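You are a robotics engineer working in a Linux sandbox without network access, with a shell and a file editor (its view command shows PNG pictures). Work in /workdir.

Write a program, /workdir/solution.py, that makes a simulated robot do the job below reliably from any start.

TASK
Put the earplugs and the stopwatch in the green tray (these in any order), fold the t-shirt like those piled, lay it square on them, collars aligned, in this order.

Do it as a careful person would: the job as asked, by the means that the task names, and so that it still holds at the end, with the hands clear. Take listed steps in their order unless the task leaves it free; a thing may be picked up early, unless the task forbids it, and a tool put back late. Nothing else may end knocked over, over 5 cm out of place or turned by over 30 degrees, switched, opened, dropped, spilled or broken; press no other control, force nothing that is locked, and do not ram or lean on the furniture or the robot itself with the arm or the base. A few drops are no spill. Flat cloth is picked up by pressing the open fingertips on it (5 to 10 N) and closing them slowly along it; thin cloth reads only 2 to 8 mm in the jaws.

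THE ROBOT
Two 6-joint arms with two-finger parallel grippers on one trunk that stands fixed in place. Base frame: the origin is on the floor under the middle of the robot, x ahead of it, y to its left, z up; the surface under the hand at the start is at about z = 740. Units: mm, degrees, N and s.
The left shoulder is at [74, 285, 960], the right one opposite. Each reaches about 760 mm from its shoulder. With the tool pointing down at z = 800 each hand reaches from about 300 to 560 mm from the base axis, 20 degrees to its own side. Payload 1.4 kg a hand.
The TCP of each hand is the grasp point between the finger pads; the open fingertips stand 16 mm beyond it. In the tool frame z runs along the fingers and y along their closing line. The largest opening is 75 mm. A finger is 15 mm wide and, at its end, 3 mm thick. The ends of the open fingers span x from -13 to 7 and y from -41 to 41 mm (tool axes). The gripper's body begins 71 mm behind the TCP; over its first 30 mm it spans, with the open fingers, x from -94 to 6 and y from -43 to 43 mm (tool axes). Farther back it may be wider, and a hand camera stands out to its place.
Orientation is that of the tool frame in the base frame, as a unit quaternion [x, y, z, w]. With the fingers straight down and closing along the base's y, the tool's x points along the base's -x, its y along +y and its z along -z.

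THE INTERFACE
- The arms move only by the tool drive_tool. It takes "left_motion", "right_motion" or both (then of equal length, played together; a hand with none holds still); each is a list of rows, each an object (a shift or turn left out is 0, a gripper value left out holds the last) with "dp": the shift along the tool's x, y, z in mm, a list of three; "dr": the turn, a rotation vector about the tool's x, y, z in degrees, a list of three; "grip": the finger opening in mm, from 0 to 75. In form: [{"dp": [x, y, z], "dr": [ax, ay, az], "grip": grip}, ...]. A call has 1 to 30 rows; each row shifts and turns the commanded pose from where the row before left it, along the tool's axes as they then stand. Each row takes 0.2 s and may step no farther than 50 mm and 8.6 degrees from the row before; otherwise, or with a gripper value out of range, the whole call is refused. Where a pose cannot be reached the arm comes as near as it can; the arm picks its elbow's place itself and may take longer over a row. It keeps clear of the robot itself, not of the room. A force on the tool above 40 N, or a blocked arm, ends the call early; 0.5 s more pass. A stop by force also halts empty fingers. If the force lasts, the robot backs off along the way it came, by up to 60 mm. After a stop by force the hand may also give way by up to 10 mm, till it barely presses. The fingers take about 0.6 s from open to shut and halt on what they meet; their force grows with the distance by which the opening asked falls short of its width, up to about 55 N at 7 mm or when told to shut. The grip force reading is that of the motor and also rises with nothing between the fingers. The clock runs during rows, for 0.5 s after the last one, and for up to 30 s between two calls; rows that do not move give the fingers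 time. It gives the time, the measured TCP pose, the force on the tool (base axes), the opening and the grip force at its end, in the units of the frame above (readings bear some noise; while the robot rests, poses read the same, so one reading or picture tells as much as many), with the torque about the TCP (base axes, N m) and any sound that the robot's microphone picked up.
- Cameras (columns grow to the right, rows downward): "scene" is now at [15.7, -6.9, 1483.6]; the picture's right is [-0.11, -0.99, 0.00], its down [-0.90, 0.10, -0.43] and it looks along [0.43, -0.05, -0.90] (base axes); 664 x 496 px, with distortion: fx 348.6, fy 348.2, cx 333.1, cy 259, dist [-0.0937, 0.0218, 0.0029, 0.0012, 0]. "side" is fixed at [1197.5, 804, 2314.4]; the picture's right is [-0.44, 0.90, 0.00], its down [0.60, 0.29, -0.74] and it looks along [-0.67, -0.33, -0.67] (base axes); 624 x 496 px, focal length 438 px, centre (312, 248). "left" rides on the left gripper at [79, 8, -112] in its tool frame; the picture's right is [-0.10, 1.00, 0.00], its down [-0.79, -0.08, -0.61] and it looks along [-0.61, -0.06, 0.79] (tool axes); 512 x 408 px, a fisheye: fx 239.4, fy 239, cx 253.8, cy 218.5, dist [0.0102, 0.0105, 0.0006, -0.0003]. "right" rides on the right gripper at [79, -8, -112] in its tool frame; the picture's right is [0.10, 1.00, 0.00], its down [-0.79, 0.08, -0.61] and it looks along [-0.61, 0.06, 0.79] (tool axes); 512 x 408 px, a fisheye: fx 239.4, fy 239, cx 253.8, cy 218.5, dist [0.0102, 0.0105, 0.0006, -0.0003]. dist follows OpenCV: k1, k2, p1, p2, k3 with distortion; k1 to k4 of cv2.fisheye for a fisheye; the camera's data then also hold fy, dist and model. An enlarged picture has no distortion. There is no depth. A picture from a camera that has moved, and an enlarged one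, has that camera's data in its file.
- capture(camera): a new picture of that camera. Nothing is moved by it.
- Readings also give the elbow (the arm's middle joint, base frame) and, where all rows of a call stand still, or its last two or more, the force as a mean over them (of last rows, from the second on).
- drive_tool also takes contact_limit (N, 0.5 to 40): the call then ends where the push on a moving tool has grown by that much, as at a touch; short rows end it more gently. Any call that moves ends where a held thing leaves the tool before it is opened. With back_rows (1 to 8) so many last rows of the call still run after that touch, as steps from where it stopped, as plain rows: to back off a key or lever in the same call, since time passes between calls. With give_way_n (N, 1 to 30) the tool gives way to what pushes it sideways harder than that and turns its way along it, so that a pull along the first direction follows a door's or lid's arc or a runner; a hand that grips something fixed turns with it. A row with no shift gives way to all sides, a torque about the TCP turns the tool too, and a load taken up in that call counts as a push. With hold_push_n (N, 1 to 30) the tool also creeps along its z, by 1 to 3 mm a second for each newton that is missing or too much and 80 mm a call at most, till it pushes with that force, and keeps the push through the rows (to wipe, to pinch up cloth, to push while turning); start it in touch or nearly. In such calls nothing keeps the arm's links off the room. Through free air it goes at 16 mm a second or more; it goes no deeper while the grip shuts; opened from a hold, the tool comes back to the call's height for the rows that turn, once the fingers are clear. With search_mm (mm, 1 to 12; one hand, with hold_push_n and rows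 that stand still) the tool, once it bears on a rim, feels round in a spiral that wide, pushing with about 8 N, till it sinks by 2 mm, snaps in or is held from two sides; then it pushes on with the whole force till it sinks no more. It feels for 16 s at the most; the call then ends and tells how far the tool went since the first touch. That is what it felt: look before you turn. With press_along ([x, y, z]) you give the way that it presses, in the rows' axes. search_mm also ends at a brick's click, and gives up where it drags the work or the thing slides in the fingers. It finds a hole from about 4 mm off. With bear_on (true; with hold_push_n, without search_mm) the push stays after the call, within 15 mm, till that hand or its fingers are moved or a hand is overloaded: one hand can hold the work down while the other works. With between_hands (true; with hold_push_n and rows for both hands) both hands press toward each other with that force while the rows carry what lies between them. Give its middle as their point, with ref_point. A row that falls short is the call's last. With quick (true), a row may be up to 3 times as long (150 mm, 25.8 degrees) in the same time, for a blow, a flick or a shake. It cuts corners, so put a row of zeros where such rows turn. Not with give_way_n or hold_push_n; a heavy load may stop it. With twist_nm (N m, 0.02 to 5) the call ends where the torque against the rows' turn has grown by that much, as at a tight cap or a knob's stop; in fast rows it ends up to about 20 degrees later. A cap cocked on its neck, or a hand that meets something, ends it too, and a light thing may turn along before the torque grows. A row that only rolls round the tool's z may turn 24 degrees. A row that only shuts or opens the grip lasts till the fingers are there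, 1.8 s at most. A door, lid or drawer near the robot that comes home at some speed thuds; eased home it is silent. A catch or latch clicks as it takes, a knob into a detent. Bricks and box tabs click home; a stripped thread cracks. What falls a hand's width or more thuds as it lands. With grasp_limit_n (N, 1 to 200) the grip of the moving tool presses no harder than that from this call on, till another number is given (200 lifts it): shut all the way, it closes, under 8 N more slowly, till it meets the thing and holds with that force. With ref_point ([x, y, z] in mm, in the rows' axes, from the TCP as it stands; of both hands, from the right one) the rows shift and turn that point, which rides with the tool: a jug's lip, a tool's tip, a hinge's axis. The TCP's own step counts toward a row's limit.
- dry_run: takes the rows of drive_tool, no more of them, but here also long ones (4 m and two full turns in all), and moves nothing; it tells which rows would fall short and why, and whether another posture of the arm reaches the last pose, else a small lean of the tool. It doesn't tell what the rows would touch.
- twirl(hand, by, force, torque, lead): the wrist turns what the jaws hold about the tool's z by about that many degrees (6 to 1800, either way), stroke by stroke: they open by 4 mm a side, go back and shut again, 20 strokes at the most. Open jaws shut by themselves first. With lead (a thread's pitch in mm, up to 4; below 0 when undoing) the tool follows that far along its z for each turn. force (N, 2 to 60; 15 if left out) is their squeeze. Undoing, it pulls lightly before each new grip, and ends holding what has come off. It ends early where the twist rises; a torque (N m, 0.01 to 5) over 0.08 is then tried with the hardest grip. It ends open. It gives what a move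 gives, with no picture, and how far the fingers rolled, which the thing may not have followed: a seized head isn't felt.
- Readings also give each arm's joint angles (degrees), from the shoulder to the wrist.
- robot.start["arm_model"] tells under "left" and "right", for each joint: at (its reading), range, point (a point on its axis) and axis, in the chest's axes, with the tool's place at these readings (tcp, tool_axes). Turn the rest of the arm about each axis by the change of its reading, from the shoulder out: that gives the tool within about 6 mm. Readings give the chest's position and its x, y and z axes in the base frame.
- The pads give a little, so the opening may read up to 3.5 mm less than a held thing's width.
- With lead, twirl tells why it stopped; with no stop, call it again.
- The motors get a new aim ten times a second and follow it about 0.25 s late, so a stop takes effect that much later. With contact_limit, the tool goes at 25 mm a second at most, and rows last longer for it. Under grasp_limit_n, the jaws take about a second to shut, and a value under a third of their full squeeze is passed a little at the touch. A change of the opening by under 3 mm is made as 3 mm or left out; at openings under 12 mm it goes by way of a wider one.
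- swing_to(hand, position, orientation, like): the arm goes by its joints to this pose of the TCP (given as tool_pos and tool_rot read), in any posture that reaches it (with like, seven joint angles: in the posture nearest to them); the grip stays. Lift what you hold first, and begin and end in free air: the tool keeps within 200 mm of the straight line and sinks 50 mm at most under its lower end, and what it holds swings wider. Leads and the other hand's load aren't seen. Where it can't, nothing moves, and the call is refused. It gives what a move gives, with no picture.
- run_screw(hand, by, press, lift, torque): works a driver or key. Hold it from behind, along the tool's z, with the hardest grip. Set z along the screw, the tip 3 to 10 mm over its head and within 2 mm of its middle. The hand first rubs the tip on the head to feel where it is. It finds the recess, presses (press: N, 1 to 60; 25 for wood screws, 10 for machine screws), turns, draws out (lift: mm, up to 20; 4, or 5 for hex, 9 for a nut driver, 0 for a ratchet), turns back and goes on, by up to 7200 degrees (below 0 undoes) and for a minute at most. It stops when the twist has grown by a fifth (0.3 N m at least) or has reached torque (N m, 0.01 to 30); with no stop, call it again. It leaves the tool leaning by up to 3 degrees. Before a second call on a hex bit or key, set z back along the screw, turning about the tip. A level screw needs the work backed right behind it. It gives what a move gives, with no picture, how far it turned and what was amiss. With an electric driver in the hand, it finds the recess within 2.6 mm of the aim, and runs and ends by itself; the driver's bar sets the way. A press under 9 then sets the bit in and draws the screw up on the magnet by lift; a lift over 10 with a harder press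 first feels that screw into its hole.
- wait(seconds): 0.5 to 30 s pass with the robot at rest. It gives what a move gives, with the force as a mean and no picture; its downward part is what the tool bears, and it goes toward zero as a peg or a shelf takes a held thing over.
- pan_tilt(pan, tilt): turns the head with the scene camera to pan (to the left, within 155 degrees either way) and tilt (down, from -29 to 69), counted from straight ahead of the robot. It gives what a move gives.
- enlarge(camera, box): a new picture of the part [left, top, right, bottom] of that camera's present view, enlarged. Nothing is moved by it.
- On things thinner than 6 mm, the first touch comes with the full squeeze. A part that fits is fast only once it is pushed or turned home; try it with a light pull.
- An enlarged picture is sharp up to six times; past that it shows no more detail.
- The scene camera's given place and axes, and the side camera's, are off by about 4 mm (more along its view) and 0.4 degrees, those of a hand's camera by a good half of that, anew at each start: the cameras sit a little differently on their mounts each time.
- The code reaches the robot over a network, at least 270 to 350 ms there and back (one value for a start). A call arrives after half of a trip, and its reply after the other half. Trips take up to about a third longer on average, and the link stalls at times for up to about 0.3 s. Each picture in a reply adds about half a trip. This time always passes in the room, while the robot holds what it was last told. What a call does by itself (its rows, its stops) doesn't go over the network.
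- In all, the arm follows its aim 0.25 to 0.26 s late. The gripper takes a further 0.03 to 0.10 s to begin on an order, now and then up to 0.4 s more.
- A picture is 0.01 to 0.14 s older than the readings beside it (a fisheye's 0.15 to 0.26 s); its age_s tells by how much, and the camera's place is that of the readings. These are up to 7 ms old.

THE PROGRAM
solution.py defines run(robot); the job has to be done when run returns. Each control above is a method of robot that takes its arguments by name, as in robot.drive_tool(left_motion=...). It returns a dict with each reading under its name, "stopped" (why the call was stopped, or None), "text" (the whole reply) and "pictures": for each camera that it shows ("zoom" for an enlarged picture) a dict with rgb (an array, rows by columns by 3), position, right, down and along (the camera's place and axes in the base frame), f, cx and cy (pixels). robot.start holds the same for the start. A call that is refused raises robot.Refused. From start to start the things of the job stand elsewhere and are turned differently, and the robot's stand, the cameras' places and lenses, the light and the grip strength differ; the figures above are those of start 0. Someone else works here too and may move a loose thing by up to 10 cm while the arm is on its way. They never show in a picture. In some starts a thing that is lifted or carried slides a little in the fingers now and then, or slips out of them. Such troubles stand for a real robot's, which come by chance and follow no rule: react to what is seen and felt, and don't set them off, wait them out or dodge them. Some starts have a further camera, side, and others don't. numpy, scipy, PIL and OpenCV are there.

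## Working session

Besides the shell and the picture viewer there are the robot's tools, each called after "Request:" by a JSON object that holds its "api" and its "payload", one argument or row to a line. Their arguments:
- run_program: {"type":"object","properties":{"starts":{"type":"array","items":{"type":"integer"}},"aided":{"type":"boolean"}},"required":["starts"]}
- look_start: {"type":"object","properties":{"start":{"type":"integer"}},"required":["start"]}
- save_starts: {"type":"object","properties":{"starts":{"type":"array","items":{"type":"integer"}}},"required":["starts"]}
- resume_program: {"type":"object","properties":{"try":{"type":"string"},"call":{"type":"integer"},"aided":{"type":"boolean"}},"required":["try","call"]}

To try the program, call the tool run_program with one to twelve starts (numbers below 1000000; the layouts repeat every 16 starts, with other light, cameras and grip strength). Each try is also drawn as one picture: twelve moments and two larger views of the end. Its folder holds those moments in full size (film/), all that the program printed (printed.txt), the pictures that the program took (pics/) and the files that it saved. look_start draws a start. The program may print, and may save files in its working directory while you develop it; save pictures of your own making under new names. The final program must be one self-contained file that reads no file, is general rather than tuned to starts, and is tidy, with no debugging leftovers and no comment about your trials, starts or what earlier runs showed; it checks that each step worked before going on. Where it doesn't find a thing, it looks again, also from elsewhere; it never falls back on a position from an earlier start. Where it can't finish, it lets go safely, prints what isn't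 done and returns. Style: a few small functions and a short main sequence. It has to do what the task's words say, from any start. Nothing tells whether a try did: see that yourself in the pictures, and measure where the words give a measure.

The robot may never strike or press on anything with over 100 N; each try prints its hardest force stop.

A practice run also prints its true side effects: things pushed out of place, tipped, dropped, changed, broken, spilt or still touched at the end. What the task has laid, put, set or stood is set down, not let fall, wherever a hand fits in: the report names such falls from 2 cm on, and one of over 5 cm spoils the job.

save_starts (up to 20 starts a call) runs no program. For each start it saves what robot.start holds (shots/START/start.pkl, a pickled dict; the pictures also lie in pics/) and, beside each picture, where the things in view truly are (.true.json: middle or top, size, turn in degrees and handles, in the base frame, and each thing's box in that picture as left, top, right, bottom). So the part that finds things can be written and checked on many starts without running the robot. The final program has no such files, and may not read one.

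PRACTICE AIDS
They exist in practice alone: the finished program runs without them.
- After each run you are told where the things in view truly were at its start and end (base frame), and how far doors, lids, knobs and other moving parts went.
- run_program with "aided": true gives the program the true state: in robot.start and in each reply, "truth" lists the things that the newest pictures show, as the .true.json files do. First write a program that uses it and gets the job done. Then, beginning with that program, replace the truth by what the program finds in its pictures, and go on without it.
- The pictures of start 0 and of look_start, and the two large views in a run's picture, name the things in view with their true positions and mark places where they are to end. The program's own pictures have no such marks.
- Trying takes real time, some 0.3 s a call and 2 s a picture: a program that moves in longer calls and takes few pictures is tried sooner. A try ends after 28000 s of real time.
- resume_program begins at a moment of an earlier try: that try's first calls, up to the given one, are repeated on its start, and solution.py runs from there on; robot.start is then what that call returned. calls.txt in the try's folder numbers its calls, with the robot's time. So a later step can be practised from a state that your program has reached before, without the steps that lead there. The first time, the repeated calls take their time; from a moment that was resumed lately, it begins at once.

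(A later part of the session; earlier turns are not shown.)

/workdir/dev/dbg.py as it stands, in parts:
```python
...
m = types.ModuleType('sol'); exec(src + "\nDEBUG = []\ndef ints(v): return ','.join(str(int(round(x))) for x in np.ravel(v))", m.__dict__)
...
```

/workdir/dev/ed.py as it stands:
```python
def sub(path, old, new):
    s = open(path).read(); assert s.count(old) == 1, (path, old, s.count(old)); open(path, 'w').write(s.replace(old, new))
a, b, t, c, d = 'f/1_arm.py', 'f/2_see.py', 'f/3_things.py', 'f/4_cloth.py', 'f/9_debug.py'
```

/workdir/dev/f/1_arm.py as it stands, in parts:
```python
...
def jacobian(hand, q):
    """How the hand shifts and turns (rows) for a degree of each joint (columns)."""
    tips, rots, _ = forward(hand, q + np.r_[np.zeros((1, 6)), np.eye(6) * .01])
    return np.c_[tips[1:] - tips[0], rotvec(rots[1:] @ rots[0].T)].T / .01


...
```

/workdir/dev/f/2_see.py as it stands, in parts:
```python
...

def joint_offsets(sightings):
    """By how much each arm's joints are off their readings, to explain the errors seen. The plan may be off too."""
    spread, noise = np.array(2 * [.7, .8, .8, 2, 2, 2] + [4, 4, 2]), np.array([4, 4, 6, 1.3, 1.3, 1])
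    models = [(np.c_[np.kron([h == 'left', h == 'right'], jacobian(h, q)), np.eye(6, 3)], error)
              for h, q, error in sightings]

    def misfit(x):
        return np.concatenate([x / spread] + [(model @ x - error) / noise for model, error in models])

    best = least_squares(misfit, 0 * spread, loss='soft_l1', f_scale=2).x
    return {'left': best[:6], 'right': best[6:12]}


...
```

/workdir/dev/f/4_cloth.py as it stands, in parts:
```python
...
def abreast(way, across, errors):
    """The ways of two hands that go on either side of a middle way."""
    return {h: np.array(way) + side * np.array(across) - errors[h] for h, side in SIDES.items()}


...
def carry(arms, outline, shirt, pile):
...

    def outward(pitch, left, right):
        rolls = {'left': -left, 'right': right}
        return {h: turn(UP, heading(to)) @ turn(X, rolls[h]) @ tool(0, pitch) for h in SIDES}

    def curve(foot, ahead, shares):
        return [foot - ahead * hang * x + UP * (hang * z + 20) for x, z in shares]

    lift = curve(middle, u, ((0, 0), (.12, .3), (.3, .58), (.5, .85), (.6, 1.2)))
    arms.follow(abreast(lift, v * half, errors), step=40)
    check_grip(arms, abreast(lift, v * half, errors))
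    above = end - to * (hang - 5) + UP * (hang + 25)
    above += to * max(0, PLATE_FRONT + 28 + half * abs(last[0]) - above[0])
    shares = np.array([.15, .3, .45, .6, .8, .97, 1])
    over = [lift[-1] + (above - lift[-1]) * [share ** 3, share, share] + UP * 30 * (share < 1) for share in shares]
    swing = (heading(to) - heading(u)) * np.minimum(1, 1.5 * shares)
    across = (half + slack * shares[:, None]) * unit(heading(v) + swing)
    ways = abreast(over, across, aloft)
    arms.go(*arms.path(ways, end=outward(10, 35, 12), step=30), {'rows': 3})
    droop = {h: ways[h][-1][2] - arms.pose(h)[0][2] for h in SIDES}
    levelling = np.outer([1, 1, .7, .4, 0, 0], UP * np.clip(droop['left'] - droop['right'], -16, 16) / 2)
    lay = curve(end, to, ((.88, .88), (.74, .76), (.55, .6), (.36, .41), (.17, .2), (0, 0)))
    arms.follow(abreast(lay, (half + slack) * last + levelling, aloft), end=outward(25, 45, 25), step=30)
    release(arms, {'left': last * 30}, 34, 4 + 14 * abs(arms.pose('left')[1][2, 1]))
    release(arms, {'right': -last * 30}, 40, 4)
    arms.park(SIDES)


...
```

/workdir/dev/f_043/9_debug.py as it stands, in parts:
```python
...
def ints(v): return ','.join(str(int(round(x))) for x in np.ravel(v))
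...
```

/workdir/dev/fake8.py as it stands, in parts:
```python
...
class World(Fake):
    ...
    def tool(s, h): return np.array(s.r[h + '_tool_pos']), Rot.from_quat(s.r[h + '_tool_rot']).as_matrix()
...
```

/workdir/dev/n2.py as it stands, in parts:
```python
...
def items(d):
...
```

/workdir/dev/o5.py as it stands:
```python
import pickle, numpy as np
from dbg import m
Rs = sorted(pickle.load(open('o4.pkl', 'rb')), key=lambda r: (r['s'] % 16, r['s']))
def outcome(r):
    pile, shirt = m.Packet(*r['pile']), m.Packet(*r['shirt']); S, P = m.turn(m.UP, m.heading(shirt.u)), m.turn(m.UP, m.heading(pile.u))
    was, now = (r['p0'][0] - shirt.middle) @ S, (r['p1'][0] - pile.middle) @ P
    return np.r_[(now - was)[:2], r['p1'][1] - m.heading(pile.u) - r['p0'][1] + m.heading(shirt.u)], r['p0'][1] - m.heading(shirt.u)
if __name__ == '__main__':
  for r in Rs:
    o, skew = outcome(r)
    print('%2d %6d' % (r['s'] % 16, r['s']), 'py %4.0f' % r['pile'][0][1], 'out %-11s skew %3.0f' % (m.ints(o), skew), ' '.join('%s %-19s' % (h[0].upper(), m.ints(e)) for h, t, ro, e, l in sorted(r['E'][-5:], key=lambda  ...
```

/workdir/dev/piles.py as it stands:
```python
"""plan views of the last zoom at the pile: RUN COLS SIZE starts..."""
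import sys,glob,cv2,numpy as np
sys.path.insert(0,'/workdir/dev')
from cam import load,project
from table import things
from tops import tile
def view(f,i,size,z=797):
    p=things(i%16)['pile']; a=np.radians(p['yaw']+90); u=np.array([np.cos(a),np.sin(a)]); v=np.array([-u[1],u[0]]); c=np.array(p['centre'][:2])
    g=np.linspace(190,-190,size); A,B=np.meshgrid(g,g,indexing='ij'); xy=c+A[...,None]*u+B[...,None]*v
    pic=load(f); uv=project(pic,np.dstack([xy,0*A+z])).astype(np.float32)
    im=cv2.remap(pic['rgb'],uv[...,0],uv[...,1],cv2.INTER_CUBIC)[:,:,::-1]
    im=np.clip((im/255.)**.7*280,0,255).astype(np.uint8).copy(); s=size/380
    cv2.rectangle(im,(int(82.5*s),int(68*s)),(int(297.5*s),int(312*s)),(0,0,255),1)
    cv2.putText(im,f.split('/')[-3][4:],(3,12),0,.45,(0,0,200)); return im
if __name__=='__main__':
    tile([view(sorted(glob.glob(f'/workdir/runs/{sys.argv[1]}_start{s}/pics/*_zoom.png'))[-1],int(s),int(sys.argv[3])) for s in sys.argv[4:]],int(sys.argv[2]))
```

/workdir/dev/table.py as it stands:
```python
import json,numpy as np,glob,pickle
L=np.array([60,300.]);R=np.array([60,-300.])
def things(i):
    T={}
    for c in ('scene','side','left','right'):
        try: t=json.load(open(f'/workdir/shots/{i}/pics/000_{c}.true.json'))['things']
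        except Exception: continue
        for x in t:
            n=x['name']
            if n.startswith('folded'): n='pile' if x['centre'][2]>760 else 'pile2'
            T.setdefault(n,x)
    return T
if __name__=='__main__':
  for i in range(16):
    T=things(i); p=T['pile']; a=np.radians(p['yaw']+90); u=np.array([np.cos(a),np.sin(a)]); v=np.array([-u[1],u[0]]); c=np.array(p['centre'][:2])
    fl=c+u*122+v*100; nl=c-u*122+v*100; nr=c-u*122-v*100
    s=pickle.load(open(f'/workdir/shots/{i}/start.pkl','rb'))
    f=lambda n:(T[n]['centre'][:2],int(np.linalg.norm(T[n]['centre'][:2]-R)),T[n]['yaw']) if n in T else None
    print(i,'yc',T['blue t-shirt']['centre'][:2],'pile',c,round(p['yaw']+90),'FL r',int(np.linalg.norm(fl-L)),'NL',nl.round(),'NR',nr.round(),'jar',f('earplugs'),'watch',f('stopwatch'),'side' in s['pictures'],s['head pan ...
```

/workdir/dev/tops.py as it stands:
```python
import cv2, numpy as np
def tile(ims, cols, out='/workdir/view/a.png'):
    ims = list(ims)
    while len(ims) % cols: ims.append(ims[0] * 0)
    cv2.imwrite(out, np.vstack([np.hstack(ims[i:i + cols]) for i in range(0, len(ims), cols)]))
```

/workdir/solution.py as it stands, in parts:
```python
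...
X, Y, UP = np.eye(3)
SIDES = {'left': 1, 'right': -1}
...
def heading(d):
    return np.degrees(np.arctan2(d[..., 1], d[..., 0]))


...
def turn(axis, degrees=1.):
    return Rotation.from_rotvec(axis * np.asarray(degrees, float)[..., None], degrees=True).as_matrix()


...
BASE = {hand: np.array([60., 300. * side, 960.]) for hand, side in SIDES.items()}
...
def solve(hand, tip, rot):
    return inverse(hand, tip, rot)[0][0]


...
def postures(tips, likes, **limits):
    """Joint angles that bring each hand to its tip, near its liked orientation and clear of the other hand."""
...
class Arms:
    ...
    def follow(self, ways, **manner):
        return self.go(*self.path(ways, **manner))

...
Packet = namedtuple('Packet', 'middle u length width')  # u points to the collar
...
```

```bash
cd /workdir/dev; python - <<'E'
from ed import *
sub(b, '''def joint_offsets(sightings):
    """By how much each arm's joints are off their readings, to explain the errors seen. The plan may be off too."""
    spread, noise = np.array(2 * [.7, .8, .8, 2, 2, 2] + [4, 4, 2]), np.array([4, 4, 6, 1.3, 1.3, 1])
    models = [(np.c_[np.kron([h == 'left', h == 'right'], jacobian(h, q)), np.eye(6, 3)], error)
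              for h, q, error in sightings]

    def misfit(x):
        return np.concatenate([x / spread] + [(model @ x - error) / noise for model, error in models])

    best = least_squares(misfit, 0 * spread, loss='soft_l1', f_scale=2).x
    return {'left': best[:6], 'right': best[6:12]}
''', '''def error_drift(arms, goals):
    """By how much the hands' errors will change from here to the joint angles goals.

    The errors seen so far are put down to an offset in each joint of the two arms and a shift of the plans.
    """
    def model(hand, q):
        return np.c_[np.kron([hand == h for h in SIDES], jacobian(hand, q)), np.eye(6, 3)]

    def misfit(x):
        return np.concatenate([x / spread] + [(model(h, q) @ x - error) / noise for h, q, error in arms.sightings])

    spread, noise = np.array(2 * [.7, .8, .8, 2, 2, 2] + [4, 4, 2]), np.array([4, 4, 6, 1.3, 1.3, 1])
    offsets = least_squares(misfit, 0 * spread, loss='soft_l1', f_scale=2).x
    return {h: (model(h, q) - model(h, arms.joints(h)))[:3] @ offsets for h, q in goals.items()}
''')
sub(c, '''    lift = curve(middle, u, ((0, 0),''', '''    last_turn = outward(25, 45, 25)
    drift = error_drift(arms, postures(abreast(end + UP * 20, (half + slack) * last, aloft), last_turn))
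    lift = curve(middle, u, ((0, 0),''')
sub(c, "    ways = abreast(over, across, aloft)\n", "    ways = abreast(over, across, {h: aloft[h] + np.outer(shares, drift[h]) for h in SIDES})\n")
sub(c, "    arms.follow(abreast(lay, (half + slack) * last + levelling, aloft), end=outward(25, 45, 25), step=30)\n",
       "    ways = abreast(lay, (half + slack) * last + levelling, {h: aloft[h] + drift[h] for h in SIDES})\n    arms.follow(ways, end=last_turn, step=30)\n")
E
sed -i 's/last_turn/landing/g' f/4_cloth.py; sed -n '/^def carry/,/^def lies_square/p' f/4_cloth.py
cat > o9.py <<'E'
import numpy as np, time
from dbg import m
from o5 import Rs
for r in Rs[::6]:
    class A:
        sightings = [(h, m.solve(h, t, ro), e) for h, t, ro, e, l in r['E'] if e.any()]
        def joints(s, h): return [m.solve(h, t - m.UP * 90, ro) for hh, t, ro, e, l in r['E'][-2:] if hh == h][0]
    pile = m.Packet(*r['pile']); P = m.turn(m.UP, m.heading(pile.u)); end = pile.middle + pile.u * 58
    far = np.linalg.norm(end + P[:, 1] * 63 + m.UP * 20 - m.BASE['left']) - m.REACH; end = end + max(far, 0) * (m.Y - m.X / 3)
    t0 = time.time(); q = m.postures(m.abreast(end + m.UP * 20, P[:, 1] * 68, {'left': -12 * m.UP, 'right': 0}), {h: P @ m.turn(m.X, roll) @ m.tool(0, 25) for h, roll in (('left', -45), ('right', 25))})
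    t1 = time.time(); d = m.error_drift(A(), q); print(r['s'] % 16, *[m.ints(x) for x in d.values()], '%.2f %.2f' % (t1 - t0, time.time() - t1))
A.sightings = []; print(m.error_drift(A(), q))
E
python o9.py; sh mk.sh; timeout 400 python fake8.py 10 7 0 2>&1 | grep -v "^\[drop" | cut -c1-200; cat f/[1-4]*.py > ../solution.py; awk 'length>120' ../solution.py
```

```text
def carry(arms, outline, shirt, pile):
    """Takes both halves at the sides near the collar, lets the shirt hang, and lays it on the pile fold first."""
    u, v, to, last = shirt.u, left_of(shirt.u), pile.u, left_of(pile.u)
    outs = {h: side * v for h, side in SIDES.items()}
    rims = {h: rim(outline, u, outs[h], shirt.middle @ u + shirt.length / 2 - 64) for h in SIDES}
    bite = np.clip(((rims['left'] - rims['right']) @ v - 114) / 2, 44, 62)
    held = {h: rims[h] - outs[h] * bite for h in SIDES}
    errors = pinch(arms, outline, held, outs, bite + 12, dict.fromkeys(SIDES, heading(u)), sweep=1, stack=5, least=6.6)
    middle, half = (held['left'] + held['right']) / 2, (held['left'] - held['right']) @ v / 2 + 6
    hang = (middle - shirt.middle) @ u + shirt.length / 2
    end = pile.middle + to * (hang - shirt.length / 2 + 6) + last * ((middle - shirt.middle) @ v / 2 - 5)
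    aloft = {h: errors[h] * [1, 1, .3] - UP * 12 * (h == 'left') for h in SIDES}  # the stretched left arm sags
    too_far = np.linalg.norm(end + last * half + UP * 8 - aloft['left'] - BASE['left']) - REACH
    end += max(too_far, 0) * (Y - X / 3)
    slack = np.interp(too_far, (-170, 0), (3, 10))  # hands that roll outward have to part to keep the cloth taut

    def outward(pitch, left, right):
        rolls = {'left': -left, 'right': right}
        return {h: turn(UP, heading(to)) @ turn(X, rolls[h]) @ tool(0, pitch) for h in SIDES}

    def curve(foot, ahead, shares):
        return [foot - ahead * hang * x + UP * (hang * z + 20) for x, z in shares]

    landing = outward(25, 45, 25)
    drift = error_drift(arms, postures(abreast(end + UP * 20, (half + slack) * last, aloft), landing))
    lift = curve(middle, u, ((0, 0), (.12, .3), (.3, .58), (.5, .85), (.6, 1.2)))
    arms.follow(abreast(lift, v * half, errors), step=40)
    check_grip(arms, abreast(lift, v * half, errors))
    above = end - to * (hang - 5) + UP * (hang + 25)
    above += to * max(0, PLATE_FRONT + 28 + half * abs(last[0]) - above[0])
    shares = np.array([.15, .3, .45, .6, .8, .97, 1])
    over = [lift[-1] + (above - lift[-1]) * [share ** 3, share, share] + UP * 30 * (share < 1) for share in shares]
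    swing = (heading(to) - heading(u)) * np.minimum(1, 1.5 * shares)
    across = (half + slack * shares[:, None]) * unit(heading(v) + swing)
    ways = abreast(over, across, {h: aloft[h] + np.outer(shares, drift[h]) for h in SIDES})
    arms.go(*arms.path(ways, end=outward(10, 35, 12), step=30), {'rows': 3})
    droop = {h: ways[h][-1][2] - arms.pose(h)[0][2] for h in SIDES}
    levelling = np.outer([1, 1, .7, .4, 0, 0], UP * np.clip(droop['left'] - droop['right'], -16, 16) / 2)
    lay = curve(end, to, ((.88, .88), (.74, .76), (.55, .6), (.36, .41), (.17, .2), (0, 0)))
    ways = abreast(lay, (half + slack) * last + levelling, {h: aloft[h] + drift[h] for h in SIDES})
    arms.follow(ways, end=landing, step=30)
    release(arms, {'left': last * 30}, 34, 4 + 14 * abs(arms.pose('left')[1][2, 1]))
    release(arms, {'right': -last * 30}, 40, 4)
    arms.park(SIDES)


def lies_square(arms, pile):
0 2,8,0 8,-2,-9 0.08 0.87
1 -1,6,-2 6,2,-11 0.07 0.83
3 -1,2,-1 8,-3,-12 0.07 0.89
4 3,-5,1 0,-1,-3 0.06 0.57
6 0,-5,1 -3,-1,2 0.06 0.81
7 1,12,0 -3,0,1 0.06 0.93
8 5,0,1 -2,1,3 0.07 0.81
9 -3,4,0 -7,-5,13 0.07 0.66
10 4,-6,-3 4,1,-6 0.07 0.61
12 3,6,-1 1,-2,-5 0.06 0.72
13 0,-1,1 0,0,0 0.06 0.54
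14 4,12,-1 7,0,-6 0.07 0.78
{'right': array([0., 0., 0.]), 'left': array([0., 0., 0.])}

== 10
pile 306,-279,-1,199 see -2,-3,2/48 see 0,0,-1/48 | r stop 518,-434 64,46>0,46 gap 48 off 0,0,0 put 274,308,740 off -3,-9,-22 F 0
packet 414,49,-180,231,210 _round 4 
packet 335,89,-13,232,211 pile 306,-279,-1,199 [l4 r4] [l4 r4] [l4 r4] [l4 r4]  4 4 0,0,1 0,-1,0 
packet 304,-287,-2,228,202 
T 310 cpu 28 apart 38 {'jar': array([-41.,   1.,   0.]), 'sw': array([35., -3.,  0.])}

== 7
pile 306,-374,10,200 see 0,0,0 see 0,0,0 | r earp 561,-399 0,24>0,24 gap 48 off 0,0,0 put 274,209,740 off -3,-6,-16 F 0
packet 414,-51,179,233,211 _round 4 
packet 335,-11,-12,232,210 pile 306,-374,10,200 [l4 r4] [l4 r4] [l4 r4] [l4 r4]  4 4 0,0,1 0,0,0 
packet 305,-384,11,229,199 
T 308 cpu 34 apart 37 {'jar': array([-41.,   0.,   0.]), 'sw': array([35., -0.,  0.])}

== 0
pile 307,-449,1,199 see -1,2,2/-77 see 0,0,-1/-77 | r stop 500,-392 -64,14>0,14 gap 48 off 0,0,0 put 274,159,740 off -2,-4,-14 F -1
packet 414,-101,-180,231,210 _round 4 
packet 335,-61,-11,232,211 pile 307,-449,1,199 [l4 r4] [l4 r4] [l4 r4] [l4 r4]  4 4 0,0,1 0,-1,0 
packet 305,-459,2,228,199 
T 308 cpu 35 apart 39 {'jar': array([-42.,   0.,   0.]), 'sw': array([36., -0.,  0.])}
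```

```bash
cd /workdir/dev; python - <<'E'
from ed import *
sub(b, "[(model(h, q) @ x - error) / noise for h, q, error in arms.sightings])\n\n", "[(effect @ x - error) / noise for effect, error in seen])\n\n    seen = [(model(h, q), error) for h, q, error in arms.sightings]\n")
E
python o9.py | head -4; cat f/[1-4]*.py > ../solution.py; awk 'length>120' ../solution.py; cp ../solution.py final_045.py; cp -r f f_045; diff final_043.py final_045.py
```

```text
0 2,8,0 8,-2,-9 0.10 0.03
1 -1,6,-2 6,2,-11 0.07 0.02
3 -1,2,-1 8,-3,-12 0.07 0.03
4 3,-5,1 0,-1,-3 0.07 0.02
129,132c129,132
< def levers(hand, q):
<     """How far the fingertips rise (m) for a radian of each joint."""
<     heights = forward(hand, q + np.r_[np.zeros((1, 6)), np.eye(6) * .01])[0][:, 2]
<     return (heights[1:] - heights[0]) / np.radians(.01) / 1000
---
> def jacobian(hand, q):
>     """How the hand shifts and turns (rows) for a degree of each joint (columns)."""
>     tips, rots, _ = forward(hand, q + np.r_[np.zeros((1, 6)), np.eye(6) * .01])
>     return np.c_[tips[1:] - tips[0], rotvec(rots[1:] @ rots[0].T)].T / .01
137c137
<     lever = levers(hand, q)
---
>     lever = np.degrees(jacobian(hand, q)[2]) / 1000  # rise in m for a radian
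233a234
>         self.sightings = []  # hand, joint angles, and the hand's error as its camera saw it there
499c500,520
<     return error * ((abs(landing(error)[0] * weight) < 2).mean() > .3)
---
>     if (abs(landing(error)[0] * weight) < 2).mean() <= .3:
>         return 0 * error
>     arms.sightings.append((hand, arms.joints(hand), error))
>     return error
> 
> 
> def error_drift(arms, goals):
>     """By how much the hands' errors will change from here to the joint angles goals.
> 
>     The errors seen so far are put down to an offset in each joint of the two arms and a shift of the plans.
>     """
>     def model(hand, q):
>         return np.c_[np.kron([hand == h for h in SIDES], jacobian(hand, q)), np.eye(6, 3)]
> 
>     def misfit(x):
>         return np.concatenate([x / spread] + [(effect @ x - error) / noise for effect, error in seen])
> 
>     seen = [(model(h, q), error) for h, q, error in arms.sightings]
>     spread, noise = np.array(2 * [.7, .8, .8, 2, 2, 2] + [4, 4, 2]), np.array([4, 4, 6, 1.3, 1.3, 1])
>     offsets = least_squares(misfit, 0 * spread, loss='soft_l1', f_scale=2).x
>     return {h: (model(h, q) - model(h, arms.joints(h)))[:3] @ offsets for h, q in goals.items()}
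1122a1144,1145
>     landing = outward(25, 45, 25)
>     drift = error_drift(arms, postures(abreast(end + UP * 20, (half + slack) * last, aloft), landing))
1132c1155
<     ways = abreast(over, across, aloft)
---
>     ways = abreast(over, across, {h: aloft[h] + np.outer(shares, drift[h]) for h in SIDES})
1137c1160,1161
<     arms.follow(abreast(lay, (half + slack) * last + levelling, aloft), end=outward(25, 45, 25), step=30)
---
>     ways = abreast(lay, (half + slack) * last + levelling, {h: aloft[h] + drift[h] for h in SIDES})
>     arms.follow(ways, end=landing, step=30)
```

Request:
{"api": "run_program", "payload": {
  "starts": [158,160,161,162,163,165,166,167,169,171,173,185]
}}

```text
start 158: the program ran to its end; ended at 365 s after 175 calls; force stops 0; side effects: none; picture: runs/045_start158/film.png
truly, at the start (base frame, mm): earplugs middle [535.0, -560.0, 762.0], turned 6.0 degrees; odds tray top [505.0, 320.0, 744.0], turned 0.0 degrees; stopwatch middle [537.0, -395.0, 750.0], turned -138.0 degrees; blue t-shirt middle [444.0, -70.0, 742.0], its own corners (two of the hem, then the upper outer ends) [[191.0, -261.0, 742.0], [178.0, 103.0, 742.0], [561.0, 209.0, 743.0], [580.0, -340.0, 743.0]], the middle of its top edge [668.0, -62.0, 742.0], 100% lying open; folded blue t-shirt middle [300.0, -392.0, 771.0], turned -90.0 degrees; folded blue t-shirt middle [309.0, -401.0, 750.0], turned -93.0 degrees; green tray middle [505.0, 320.0, 757.0], turned 0.0 degrees
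truly, at the end (base frame, mm): earplugs middle [455.0, 317.0, 766.0], turned 142.0 degrees; odds tray top [505.0, 320.0, 744.0], turned 0.0 degrees; stopwatch middle [535.0, 315.0, 754.0], turned 96.0 degrees; blue t-shirt middle [302.0, -390.0, 794.0], its own corners (two of the hem, then the upper outer ends) [[413.0, -310.0, 788.0], [403.0, -450.0, 791.0], [335.0, -362.0, 794.0], [324.0, -377.0, 788.0]], the middle of its top edge [417.0, -399.0, 789.0], 28% lying open; folded blue t-shirt middle [300.0, -392.0, 771.0], turned -90.0 degrees; folded blue t-shirt middle [309.0, -400.0, 750.0], turned -93.0 degrees; green tray middle [505.0, 320.0, 757.0], turned 0.0 degrees

start 160: the program ran to its end; ended at 346 s after 165 calls; force stops 0; side effects: none; picture: runs/045_start160/film.png
truly, at the start (base frame, mm): earplugs middle [576.0, -532.0, 762.0], turned -110.0 degrees; odds tray top [505.0, 320.0, 744.0], turned 0.0 degrees; stopwatch middle [500.0, -392.0, 750.0], turned 13.0 degrees; blue t-shirt middle [444.0, -70.0, 742.0], its own corners (two of the hem, then the upper outer ends) [[191.0, -261.0, 742.0], [178.0, 103.0, 742.0], [561.0, 209.0, 743.0], [580.0, -340.0, 743.0]], the middle of its top edge [668.0, -62.0, 742.0], 100% lying open; folded blue t-shirt middle [303.0, -453.0, 771.0], turned -89.0 degrees; folded blue t-shirt middle [312.0, -460.0, 750.0], turned -91.0 degrees; green tray middle [505.0, 320.0, 757.0], turned 0.0 degrees
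truly, at the end (base frame, mm): earplugs middle [460.0, 329.0, 766.0], turned 16.0 degrees; odds tray top [505.0, 320.0, 744.0], turned 0.0 degrees; stopwatch middle [536.0, 327.0, 754.0], turned -90.0 degrees; blue t-shirt middle [313.0, -453.0, 794.0], its own corners (two of the hem, then the upper outer ends) [[415.0, -366.0, 789.0], [416.0, -541.0, 788.0], [342.0, -420.0, 801.0], [329.0, -447.0, 786.0]], the middle of its top edge [432.0, -447.0, 786.0], 28% lying open; folded blue t-shirt middle [304.0, -451.0, 771.0], turned -87.0 degrees; folded blue t-shirt middle [314.0, -456.0, 750.0], turned -89.0 degrees; green tray middle [505.0, 320.0, 757.0], turned 0.0 degrees; plug-on coil middle [162.0, -1010.0, 753.0], turned -90.0 degrees

start 161: the program ran to its end; ended at 396 s after 187 calls; force stops 0; side effects: none; picture: runs/045_start161/film.png
truly, at the start (base frame, mm): earplugs middle [564.0, -327.0, 762.0], turned 26.0 degrees; odds tray top [505.0, 470.0, 744.0], turned 0.0 degrees; stopwatch middle [549.0, -232.0, 750.0], turned 89.0 degrees; blue t-shirt middle [444.0, 80.0, 742.0], its own corners (two of the hem, then the upper outer ends) [[191.0, -111.0, 742.0], [178.0, 253.0, 742.0], [561.0, 359.0, 743.0], [580.0, -190.0, 743.0]], the middle of its top edge [668.0, 88.0, 742.0], 100% lying open; folded blue t-shirt middle [321.0, -303.0, 771.0], turned -97.0 degrees; folded blue t-shirt middle [329.0, -318.0, 750.0], turned -99.0 degrees; plug-on coil middle [162.0, -860.0, 753.0], turned -90.0 degrees; green tray middle [505.0, 470.0, 757.0], turned 0.0 degrees
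truly, at the end (base frame, mm): earplugs middle [464.0, 472.0, 766.0], turned 142.0 degrees; odds tray top [505.0, 470.0, 744.0], turned 0.0 degrees; stopwatch middle [540.0, 472.0, 754.0], turned 90.0 degrees; blue t-shirt middle [318.0, -304.0, 795.0], its own corners (two of the hem, then the upper outer ends) [[429.0, -227.0, 798.0], [423.0, -349.0, 792.0], [335.0, -265.0, 791.0], [343.0, -326.0, 786.0]], the middle of its top edge [424.0, -316.0, 788.0], 25% lying open; green tray middle [505.0, 470.0, 757.0], turned 0.0 degrees; plug-on coil middle [162.0, -860.0, 753.0], turned -90.0 degrees; folded blue t-shirt middle [321.0, -303.0, 771.0], turned -96.0 degrees; plug-on coil middle [162.0, -915.0, 753.0], turned -82.0 degrees; folded blue t-shirt middle [329.0, -318.0, 750.0], turned -99.0 degrees; plug-on coil middle [162.0, -973.0, 753.0], turned -96.0 degrees

start 162: the program ran to its end; ended at 351 s after 166 calls; force stops 0; side effects: none; picture: runs/045_start162/film.png
truly, at the start (base frame, mm): earplugs middle [679.0, -493.0, 762.0], turned -138.0 degrees; odds tray top [505.0, 320.0, 744.0], turned 0.0 degrees; stopwatch middle [545.0, -482.0, 750.0], turned -63.0 degrees; blue t-shirt middle [444.0, -70.0, 742.0], its own corners (two of the hem, then the upper outer ends) [[191.0, -261.0, 742.0], [178.0, 103.0, 742.0], [561.0, 209.0, 743.0], [580.0, -340.0, 743.0]], the middle of its top edge [668.0, -62.0, 742.0], 100% lying open; folded blue t-shirt middle [316.0, -426.0, 771.0], turned -98.0 degrees; folded blue t-shirt middle [325.0, -442.0, 750.0], turned -101.0 degrees; green tray middle [505.0, 320.0, 757.0], turned 0.0 degrees
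truly, at the end (base frame, mm): earplugs middle [463.0, 320.0, 766.0], turned -24.0 degrees; odds tray top [505.0, 320.0, 744.0], turned 0.0 degrees; stopwatch middle [533.0, 331.0, 754.0], turned 86.0 degrees; blue t-shirt middle [313.0, -424.0, 796.0], its own corners (two of the hem, then the upper outer ends) [[415.0, -358.0, 787.0], [404.0, -522.0, 787.0], [357.0, -384.0, 807.0], [326.0, -407.0, 799.0]], the middle of its top edge [428.0, -445.0, 787.0], 26% lying open; folded blue t-shirt middle [317.0, -426.0, 771.0], turned -98.0 degrees; folded blue t-shirt middle [325.0, -442.0, 750.0], turned -101.0 degrees; green tray middle [505.0, 320.0, 757.0], turned 0.0 degrees; plug-on coil middle [162.0, -1010.0, 753.0], turned -90.0 degrees

start 163: the program ran to its end; ended at 385 s after 182 calls; force stops 1, the hardest at 40 N; side effects: none; picture: runs/045_start163/film.png
truly, at the start (base frame, mm): earplugs middle [624.0, -451.0, 762.0], turned -145.0 degrees; odds tray top [505.0, 470.0, 744.0], turned 0.0 degrees; stopwatch middle [536.0, -267.0, 750.0], turned 127.0 degrees; blue t-shirt middle [444.0, 80.0, 742.0], its own corners (two of the hem, then the upper outer ends) [[191.0, -111.0, 742.0], [178.0, 253.0, 742.0], [561.0, 359.0, 743.0], [580.0, -190.0, 743.0]], the middle of its top edge [668.0, 88.0, 742.0], 100% lying open; folded blue t-shirt middle [308.0, -247.0, 771.0], turned -92.0 degrees; folded blue t-shirt middle [317.0, -258.0, 750.0], turned -95.0 degrees; plug-on coil middle [162.0, -860.0, 753.0], turned -90.0 degrees; green tray middle [505.0, 470.0, 757.0], turned 0.0 degrees
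truly, at the end (base frame, mm): earplugs middle [463.0, 470.0, 766.0], turned -55.0 degrees; odds tray top [505.0, 470.0, 744.0], turned 0.0 degrees; stopwatch middle [543.0, 471.0, 754.0], turned 85.0 degrees; blue t-shirt middle [309.0, -252.0, 794.0], its own corners (two of the hem, then the upper outer ends) [[423.0, -177.0, 788.0], [408.0, -336.0, 791.0], [352.0, -229.0, 797.0], [328.0, -270.0, 786.0]], the middle of its top edge [428.0, -250.0, 790.0], 28% lying open; plug-on coil middle [162.0, -860.0, 753.0], turned -90.0 degrees; green tray middle [505.0, 470.0, 757.0], turned 0.0 degrees; plug-on coil middle [162.0, -915.0, 753.0], turned -82.0 degrees; plug-on coil middle [162.0, -973.0, 753.0], turned -96.0 degrees; folded blue t-shirt middle [308.0, -246.0, 771.0], turned -92.0 degrees; folded blue t-shirt middle [317.0, -256.0, 750.0], turned -94.0 degrees

start 165: the program ran to its end; ended at 423 s after 196 calls; force stops 0; side effects: none; picture: runs/045_start165/film.png
truly, at the start (base frame, mm): earplugs middle [577.0, -360.0, 762.0], turned -34.0 degrees; odds tray top [555.0, 370.0, 744.0], turned 0.0 degrees; stopwatch middle [571.0, -466.0, 750.0], turned -107.0 degrees; blue t-shirt middle [494.0, -20.0, 742.0], its own corners (two of the hem, then the upper outer ends) [[241.0, -211.0, 742.0], [228.0, 153.0, 742.0], [611.0, 259.0, 743.0], [630.0, -290.0, 743.0]], the middle of its top edge [718.0, -12.0, 742.0], 100% lying open; folded blue t-shirt middle [360.0, -378.0, 771.0], turned -95.0 degrees; folded blue t-shirt middle [369.0, -391.0, 750.0], turned -98.0 degrees
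truly, at the end (base frame, mm): earplugs middle [520.0, 371.0, 766.0], turned 58.0 degrees; odds tray top [555.0, 370.0, 744.0], turned 0.0 degrees; stopwatch middle [591.0, 373.0, 754.0], turned -93.0 degrees; blue t-shirt middle [361.0, -376.0, 796.0], its own corners (two of the hem, then the upper outer ends) [[453.0, -296.0, 783.0], [437.0, -478.0, 788.0], [398.0, -327.0, 808.0], [384.0, -345.0, 787.0]], the middle of its top edge [483.0, -403.0, 778.0], 27% lying open; folded blue t-shirt middle [360.0, -377.0, 771.0], turned -95.0 degrees; folded blue t-shirt middle [369.0, -391.0, 750.0], turned -98.0 degrees; plug-on coil middle [212.0, -960.0, 753.0], turned -90.0 degrees; green tray middle [555.0, 370.0, 757.0], turned 0.0 degrees; plug-on coil middle [212.0, -1015.0, 753.0], turned -82.0 degrees

start 166: the program ran to its end; ended at 424 s after 204 calls; force stops 0; side effects: none; picture: runs/045_start166/film.png
truly, at the start (base frame, mm): earplugs middle [702.0, -249.0, 762.0], turned -159.0 degrees; odds tray top [505.0, 470.0, 744.0], turned 0.0 degrees; stopwatch middle [543.0, -313.0, 750.0], turned -127.0 degrees; blue t-shirt middle [444.0, 80.0, 742.0], its own corners (two of the hem, then the upper outer ends) [[191.0, -111.0, 742.0], [178.0, 253.0, 742.0], [561.0, 359.0, 743.0], [580.0, -190.0, 743.0]], the middle of its top edge [668.0, 88.0, 742.0], 100% lying open; folded blue t-shirt middle [312.0, -266.0, 771.0], turned -88.0 degrees; folded blue t-shirt middle [322.0, -273.0, 750.0], turned -90.0 degrees
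truly, at the end (base frame, mm): earplugs middle [466.0, 475.0, 766.0], turned -97.0 degrees; odds tray top [505.0, 470.0, 744.0], turned 0.0 degrees; stopwatch middle [543.0, 472.0, 754.0], turned -93.0 degrees; blue t-shirt middle [309.0, -268.0, 795.0], its own corners (two of the hem, then the upper outer ends) [[406.0, -188.0, 788.0], [405.0, -348.0, 790.0], [346.0, -231.0, 795.0], [328.0, -274.0, 786.0]], the middle of its top edge [426.0, -255.0, 785.0], 26% lying open; plug-on coil middle [162.0, -860.0, 753.0], turned -90.0 degrees; green tray middle [505.0, 470.0, 757.0], turned 0.0 degrees; plug-on coil middle [162.0, -915.0, 753.0], turned -82.0 degrees; folded blue t-shirt middle [312.0, -266.0, 771.0], turned -88.0 degrees; plug-on coil middle [162.0, -973.0, 753.0], turned -96.0 degrees; folded blue t-shirt middle [323.0, -272.0, 750.0], turned -90.0 degrees

start 167: the program ran to its end; ended at 394 s after 183 calls; force stops 0; side effects: none; picture: runs/045_start167/film.png
truly, at the start (base frame, mm): earplugs middle [561.0, -399.0, 762.0], turned 136.0 degrees; odds tray top [505.0, 370.0, 744.0], turned 0.0 degrees; stopwatch middle [697.0, -322.0, 750.0], turned 90.0 degrees; blue t-shirt middle [444.0, -20.0, 742.0], its own corners (two of the hem, then the upper outer ends) [[191.0, -211.0, 742.0], [178.0, 153.0, 742.0], [561.0, 259.0, 743.0], [580.0, -290.0, 743.0]], the middle of its top edge [668.0, -12.0, 742.0], 100% lying open; folded blue t-shirt middle [303.0, -379.0, 771.0], turned -80.0 degrees; folded blue t-shirt middle [316.0, -377.0, 750.0], turned -82.0 degrees; green tray middle [505.0, 370.0, 757.0], turned 0.0 degrees
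truly, at the end (base frame, mm): earplugs middle [462.0, 368.0, 766.0], turned -113.0 degrees; odds tray top [505.0, 370.0, 744.0], turned 0.0 degrees; stopwatch middle [538.0, 371.0, 754.0], turned -90.0 degrees; blue t-shirt middle [298.0, -377.0, 795.0], its own corners (two of the hem, then the upper outer ends) [[385.0, -287.0, 794.0], [420.0, -448.0, 789.0], [316.0, -347.0, 801.0], [313.0, -348.0, 786.0]], the middle of its top edge [416.0, -362.0, 789.0], 28% lying open; folded blue t-shirt middle [303.0, -378.0, 771.0], turned -79.0 degrees; folded blue t-shirt middle [317.0, -377.0, 750.0], turned -82.0 degrees; green tray middle [505.0, 370.0, 757.0], turned 0.0 degrees; plug-on coil middle [162.0, -960.0, 753.0], turned -90.0 degrees

start 169: the program ran to its end; ended at 359 s after 166 calls; force stops 0; side effects: none; picture: runs/045_start169/film.png
truly, at the start (base frame, mm): earplugs middle [708.0, -242.0, 762.0], turned -101.0 degrees; odds tray top [505.0, 470.0, 744.0], turned 0.0 degrees; stopwatch middle [533.0, -452.0, 750.0], turned 119.0 degrees; blue t-shirt middle [444.0, 80.0, 742.0], its own corners (two of the hem, then the upper outer ends) [[191.0, -111.0, 742.0], [178.0, 253.0, 742.0], [561.0, 359.0, 743.0], [580.0, -190.0, 743.0]], the middle of its top edge [668.0, 88.0, 742.0], 100% lying open; folded blue t-shirt middle [307.0, -261.0, 771.0], turned -84.0 degrees; folded blue t-shirt middle [321.0, -264.0, 750.0], turned -87.0 degrees
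truly, at the end (base frame, mm): earplugs middle [469.0, 481.0, 766.0], turned -41.0 degrees; odds tray top [505.0, 470.0, 744.0], turned 0.0 degrees; stopwatch middle [532.0, 472.0, 754.0], turned 89.0 degrees; blue t-shirt middle [274.0, -235.0, 800.0], its own corners (two of the hem, then the upper outer ends) [[374.0, -169.0, 783.0], [264.0, -148.0, 748.0], [270.0, -311.0, 782.0], [277.0, -227.0, 782.0]], the middle of its top edge [408.0, -269.0, 783.0], 26% lying open; plug-on coil middle [162.0, -860.0, 753.0], turned -90.0 degrees; green tray middle [505.0, 470.0, 757.0], turned 0.0 degrees; plug-on coil middle [162.0, -915.0, 753.0], turned -82.0 degrees; folded blue t-shirt middle [307.0, -261.0, 771.0], turned -84.0 degrees; folded blue t-shirt middle [321.0, -264.0, 750.0], turned -87.0 degrees; plug-on coil middle [162.0, -973.0, 753.0], turned -96.0 degrees
Stopped: the shirt does not lie smooth and square on the pile. Not done: lay it square on the pile.

start 171: the program ran to its end; ended at 470 s after 235 calls; force stops 0; side effects: none; picture: runs/045_start171/film.png
truly, at the start (base frame, mm): earplugs middle [555.0, -331.0, 762.0], turned -1.0 degrees; odds tray top [555.0, 470.0, 744.0], turned 0.0 degrees; stopwatch middle [561.0, -462.0, 750.0], turned 17.0 degrees; blue t-shirt middle [494.0, 80.0, 742.0], its own corners (two of the hem, then the upper outer ends) [[241.0, -111.0, 742.0], [228.0, 253.0, 742.0], [611.0, 359.0, 743.0], [630.0, -190.0, 743.0]], the middle of its top edge [718.0, 88.0, 742.0], 100% lying open; folded blue t-shirt middle [347.0, -315.0, 771.0], turned -96.0 degrees; folded blue t-shirt middle [356.0, -328.0, 750.0], turned -98.0 degrees; plug-on coil middle [212.0, -860.0, 753.0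], turned -90.0 degrees
truly, at the end (base frame, mm): earplugs middle [516.0, 469.0, 766.0], turned 2.0 degrees; odds tray top [555.0, 470.0, 744.0], turned 0.0 degrees; stopwatch middle [584.0, 470.0, 754.0], turned 93.0 degrees; blue t-shirt middle [344.0, -313.0, 796.0], its own corners (two of the hem, then the upper outer ends) [[447.0, -231.0, 785.0], [422.0, -416.0, 787.0], [396.0, -285.0, 799.0], [375.0, -301.0, 786.0]], the middle of its top edge [459.0, -325.0, 784.0], 27% lying open; plug-on coil middle [212.0, -860.0, 753.0], turned -90.0 degrees; plug-on coil middle [212.0, -915.0, 753.0], turned -82.0 degrees; green tray middle [555.0, 470.0, 757.0], turned 0.0 degrees; folded blue t-shirt middle [347.0, -314.0, 771.0], turned -95.0 degrees; folded blue t-shirt middle [356.0, -328.0, 750.0], turned -98.0 degrees; plug-on coil middle [212.0, -973.0, 753.0], turned -96.0 degrees; plug-on coil middle [212.0, -1028.0, 753.0], turned -86.0 degrees

start 173: the program ran to its end; ended at 353 s after 165 calls; force stops 0; side effects: none; picture: runs/045_start173/film.png
truly, at the start (base frame, mm): earplugs middle [772.0, -371.0, 762.0], turned 26.0 degrees; odds tray top [505.0, 320.0, 744.0], turned 0.0 degrees; stopwatch middle [550.0, -468.0, 750.0], turned -4.0 degrees; blue t-shirt middle [444.0, -70.0, 742.0], its own corners (two of the hem, then the upper outer ends) [[191.0, -261.0, 742.0], [178.0, 103.0, 742.0], [561.0, 209.0, 743.0], [580.0, -340.0, 743.0]], the middle of its top edge [668.0, -62.0, 742.0], 100% lying open; folded blue t-shirt middle [327.0, -453.0, 771.0], turned -91.0 degrees; folded blue t-shirt middle [336.0, -462.0, 750.0], turned -94.0 degrees; green tray middle [505.0, 320.0, 757.0], turned 0.0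 degrees
truly, at the end (base frame, mm): earplugs middle [463.0, 319.0, 766.0], turned 136.0 degrees; odds tray top [505.0, 320.0, 744.0], turned 0.0 degrees; stopwatch middle [537.0, 322.0, 754.0], turned -87.0 degrees; blue t-shirt middle [325.0, -441.0, 794.0], its own corners (two of the hem, then the upper outer ends) [[438.0, -358.0, 786.0], [411.0, -544.0, 788.0], [347.0, -424.0, 796.0], [320.0, -423.0, 789.0]], the middle of its top edge [443.0, -464.0, 788.0], 27% lying open; folded blue t-shirt middle [328.0, -450.0, 771.0], turned -90.0 degrees; folded blue t-shirt middle [337.0, -459.0, 750.0], turned -92.0 degrees; green tray middle [505.0, 320.0, 757.0], turned 0.0 degrees; plug-on coil middle [162.0, -1010.0, 753.0], turned -90.0 degrees

start 185: the program ran to its end; ended at 372 s after 172 calls; force stops 0; side effects: none; picture: runs/045_start185/film.png
truly, at the start (base frame, mm): earplugs middle [708.0, -242.0, 762.0], turned -101.0 degrees; odds tray top [505.0, 470.0, 744.0], turned 0.0 degrees; stopwatch middle [533.0, -452.0, 750.0], turned 119.0 degrees; blue t-shirt middle [444.0, 80.0, 742.0], its own corners (two of the hem, then the upper outer ends) [[191.0, -111.0, 742.0], [178.0, 253.0, 742.0], [561.0, 359.0, 743.0], [580.0, -190.0, 743.0]], the middle of its top edge [668.0, 88.0, 742.0], 100% lying open; folded blue t-shirt middle [307.0, -261.0, 771.0], turned -84.0 degrees; folded blue t-shirt middle [321.0, -264.0, 750.0], turned -87.0 degrees; plug-on coil middle [162.0, -860.0, 753.0], turned -90.0 degrees
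truly, at the end (base frame, mm): earplugs middle [470.0, 471.0, 766.0], turned -37.0 degrees; odds tray top [505.0, 470.0, 744.0], turned 0.0 degrees; stopwatch middle [533.0, 471.0, 754.0], turned 93.0 degrees; blue t-shirt middle [295.0, -256.0, 797.0], its own corners (two of the hem, then the upper outer ends) [[378.0, -170.0, 783.0], [388.0, -310.0, 794.0], [342.0, -196.0, 807.0], [282.0, -220.0, 803.0]], the middle of its top edge [408.0, -270.0, 783.0], 25% lying open; plug-on coil middle [162.0, -860.0, 753.0], turned -90.0 degrees; green tray middle [505.0, 470.0, 757.0], turned 0.0 degrees; plug-on coil middle [162.0, -915.0, 753.0], turned -82.0 degrees; folded blue t-shirt middle [307.0, -261.0, 771.0], turned -84.0 degrees; folded blue t-shirt middle [321.0, -264.0, 750.0], turned -87.0 degrees; plug-on coil middle [162.0, -973.0, 753.0], turned -96.0 degrees
```

```bash
cd /workdir/dev; python piles.py 045 4 380 158 160 161 162 163 165 166 167 169 171 173 185
```

```text
(no output)
```

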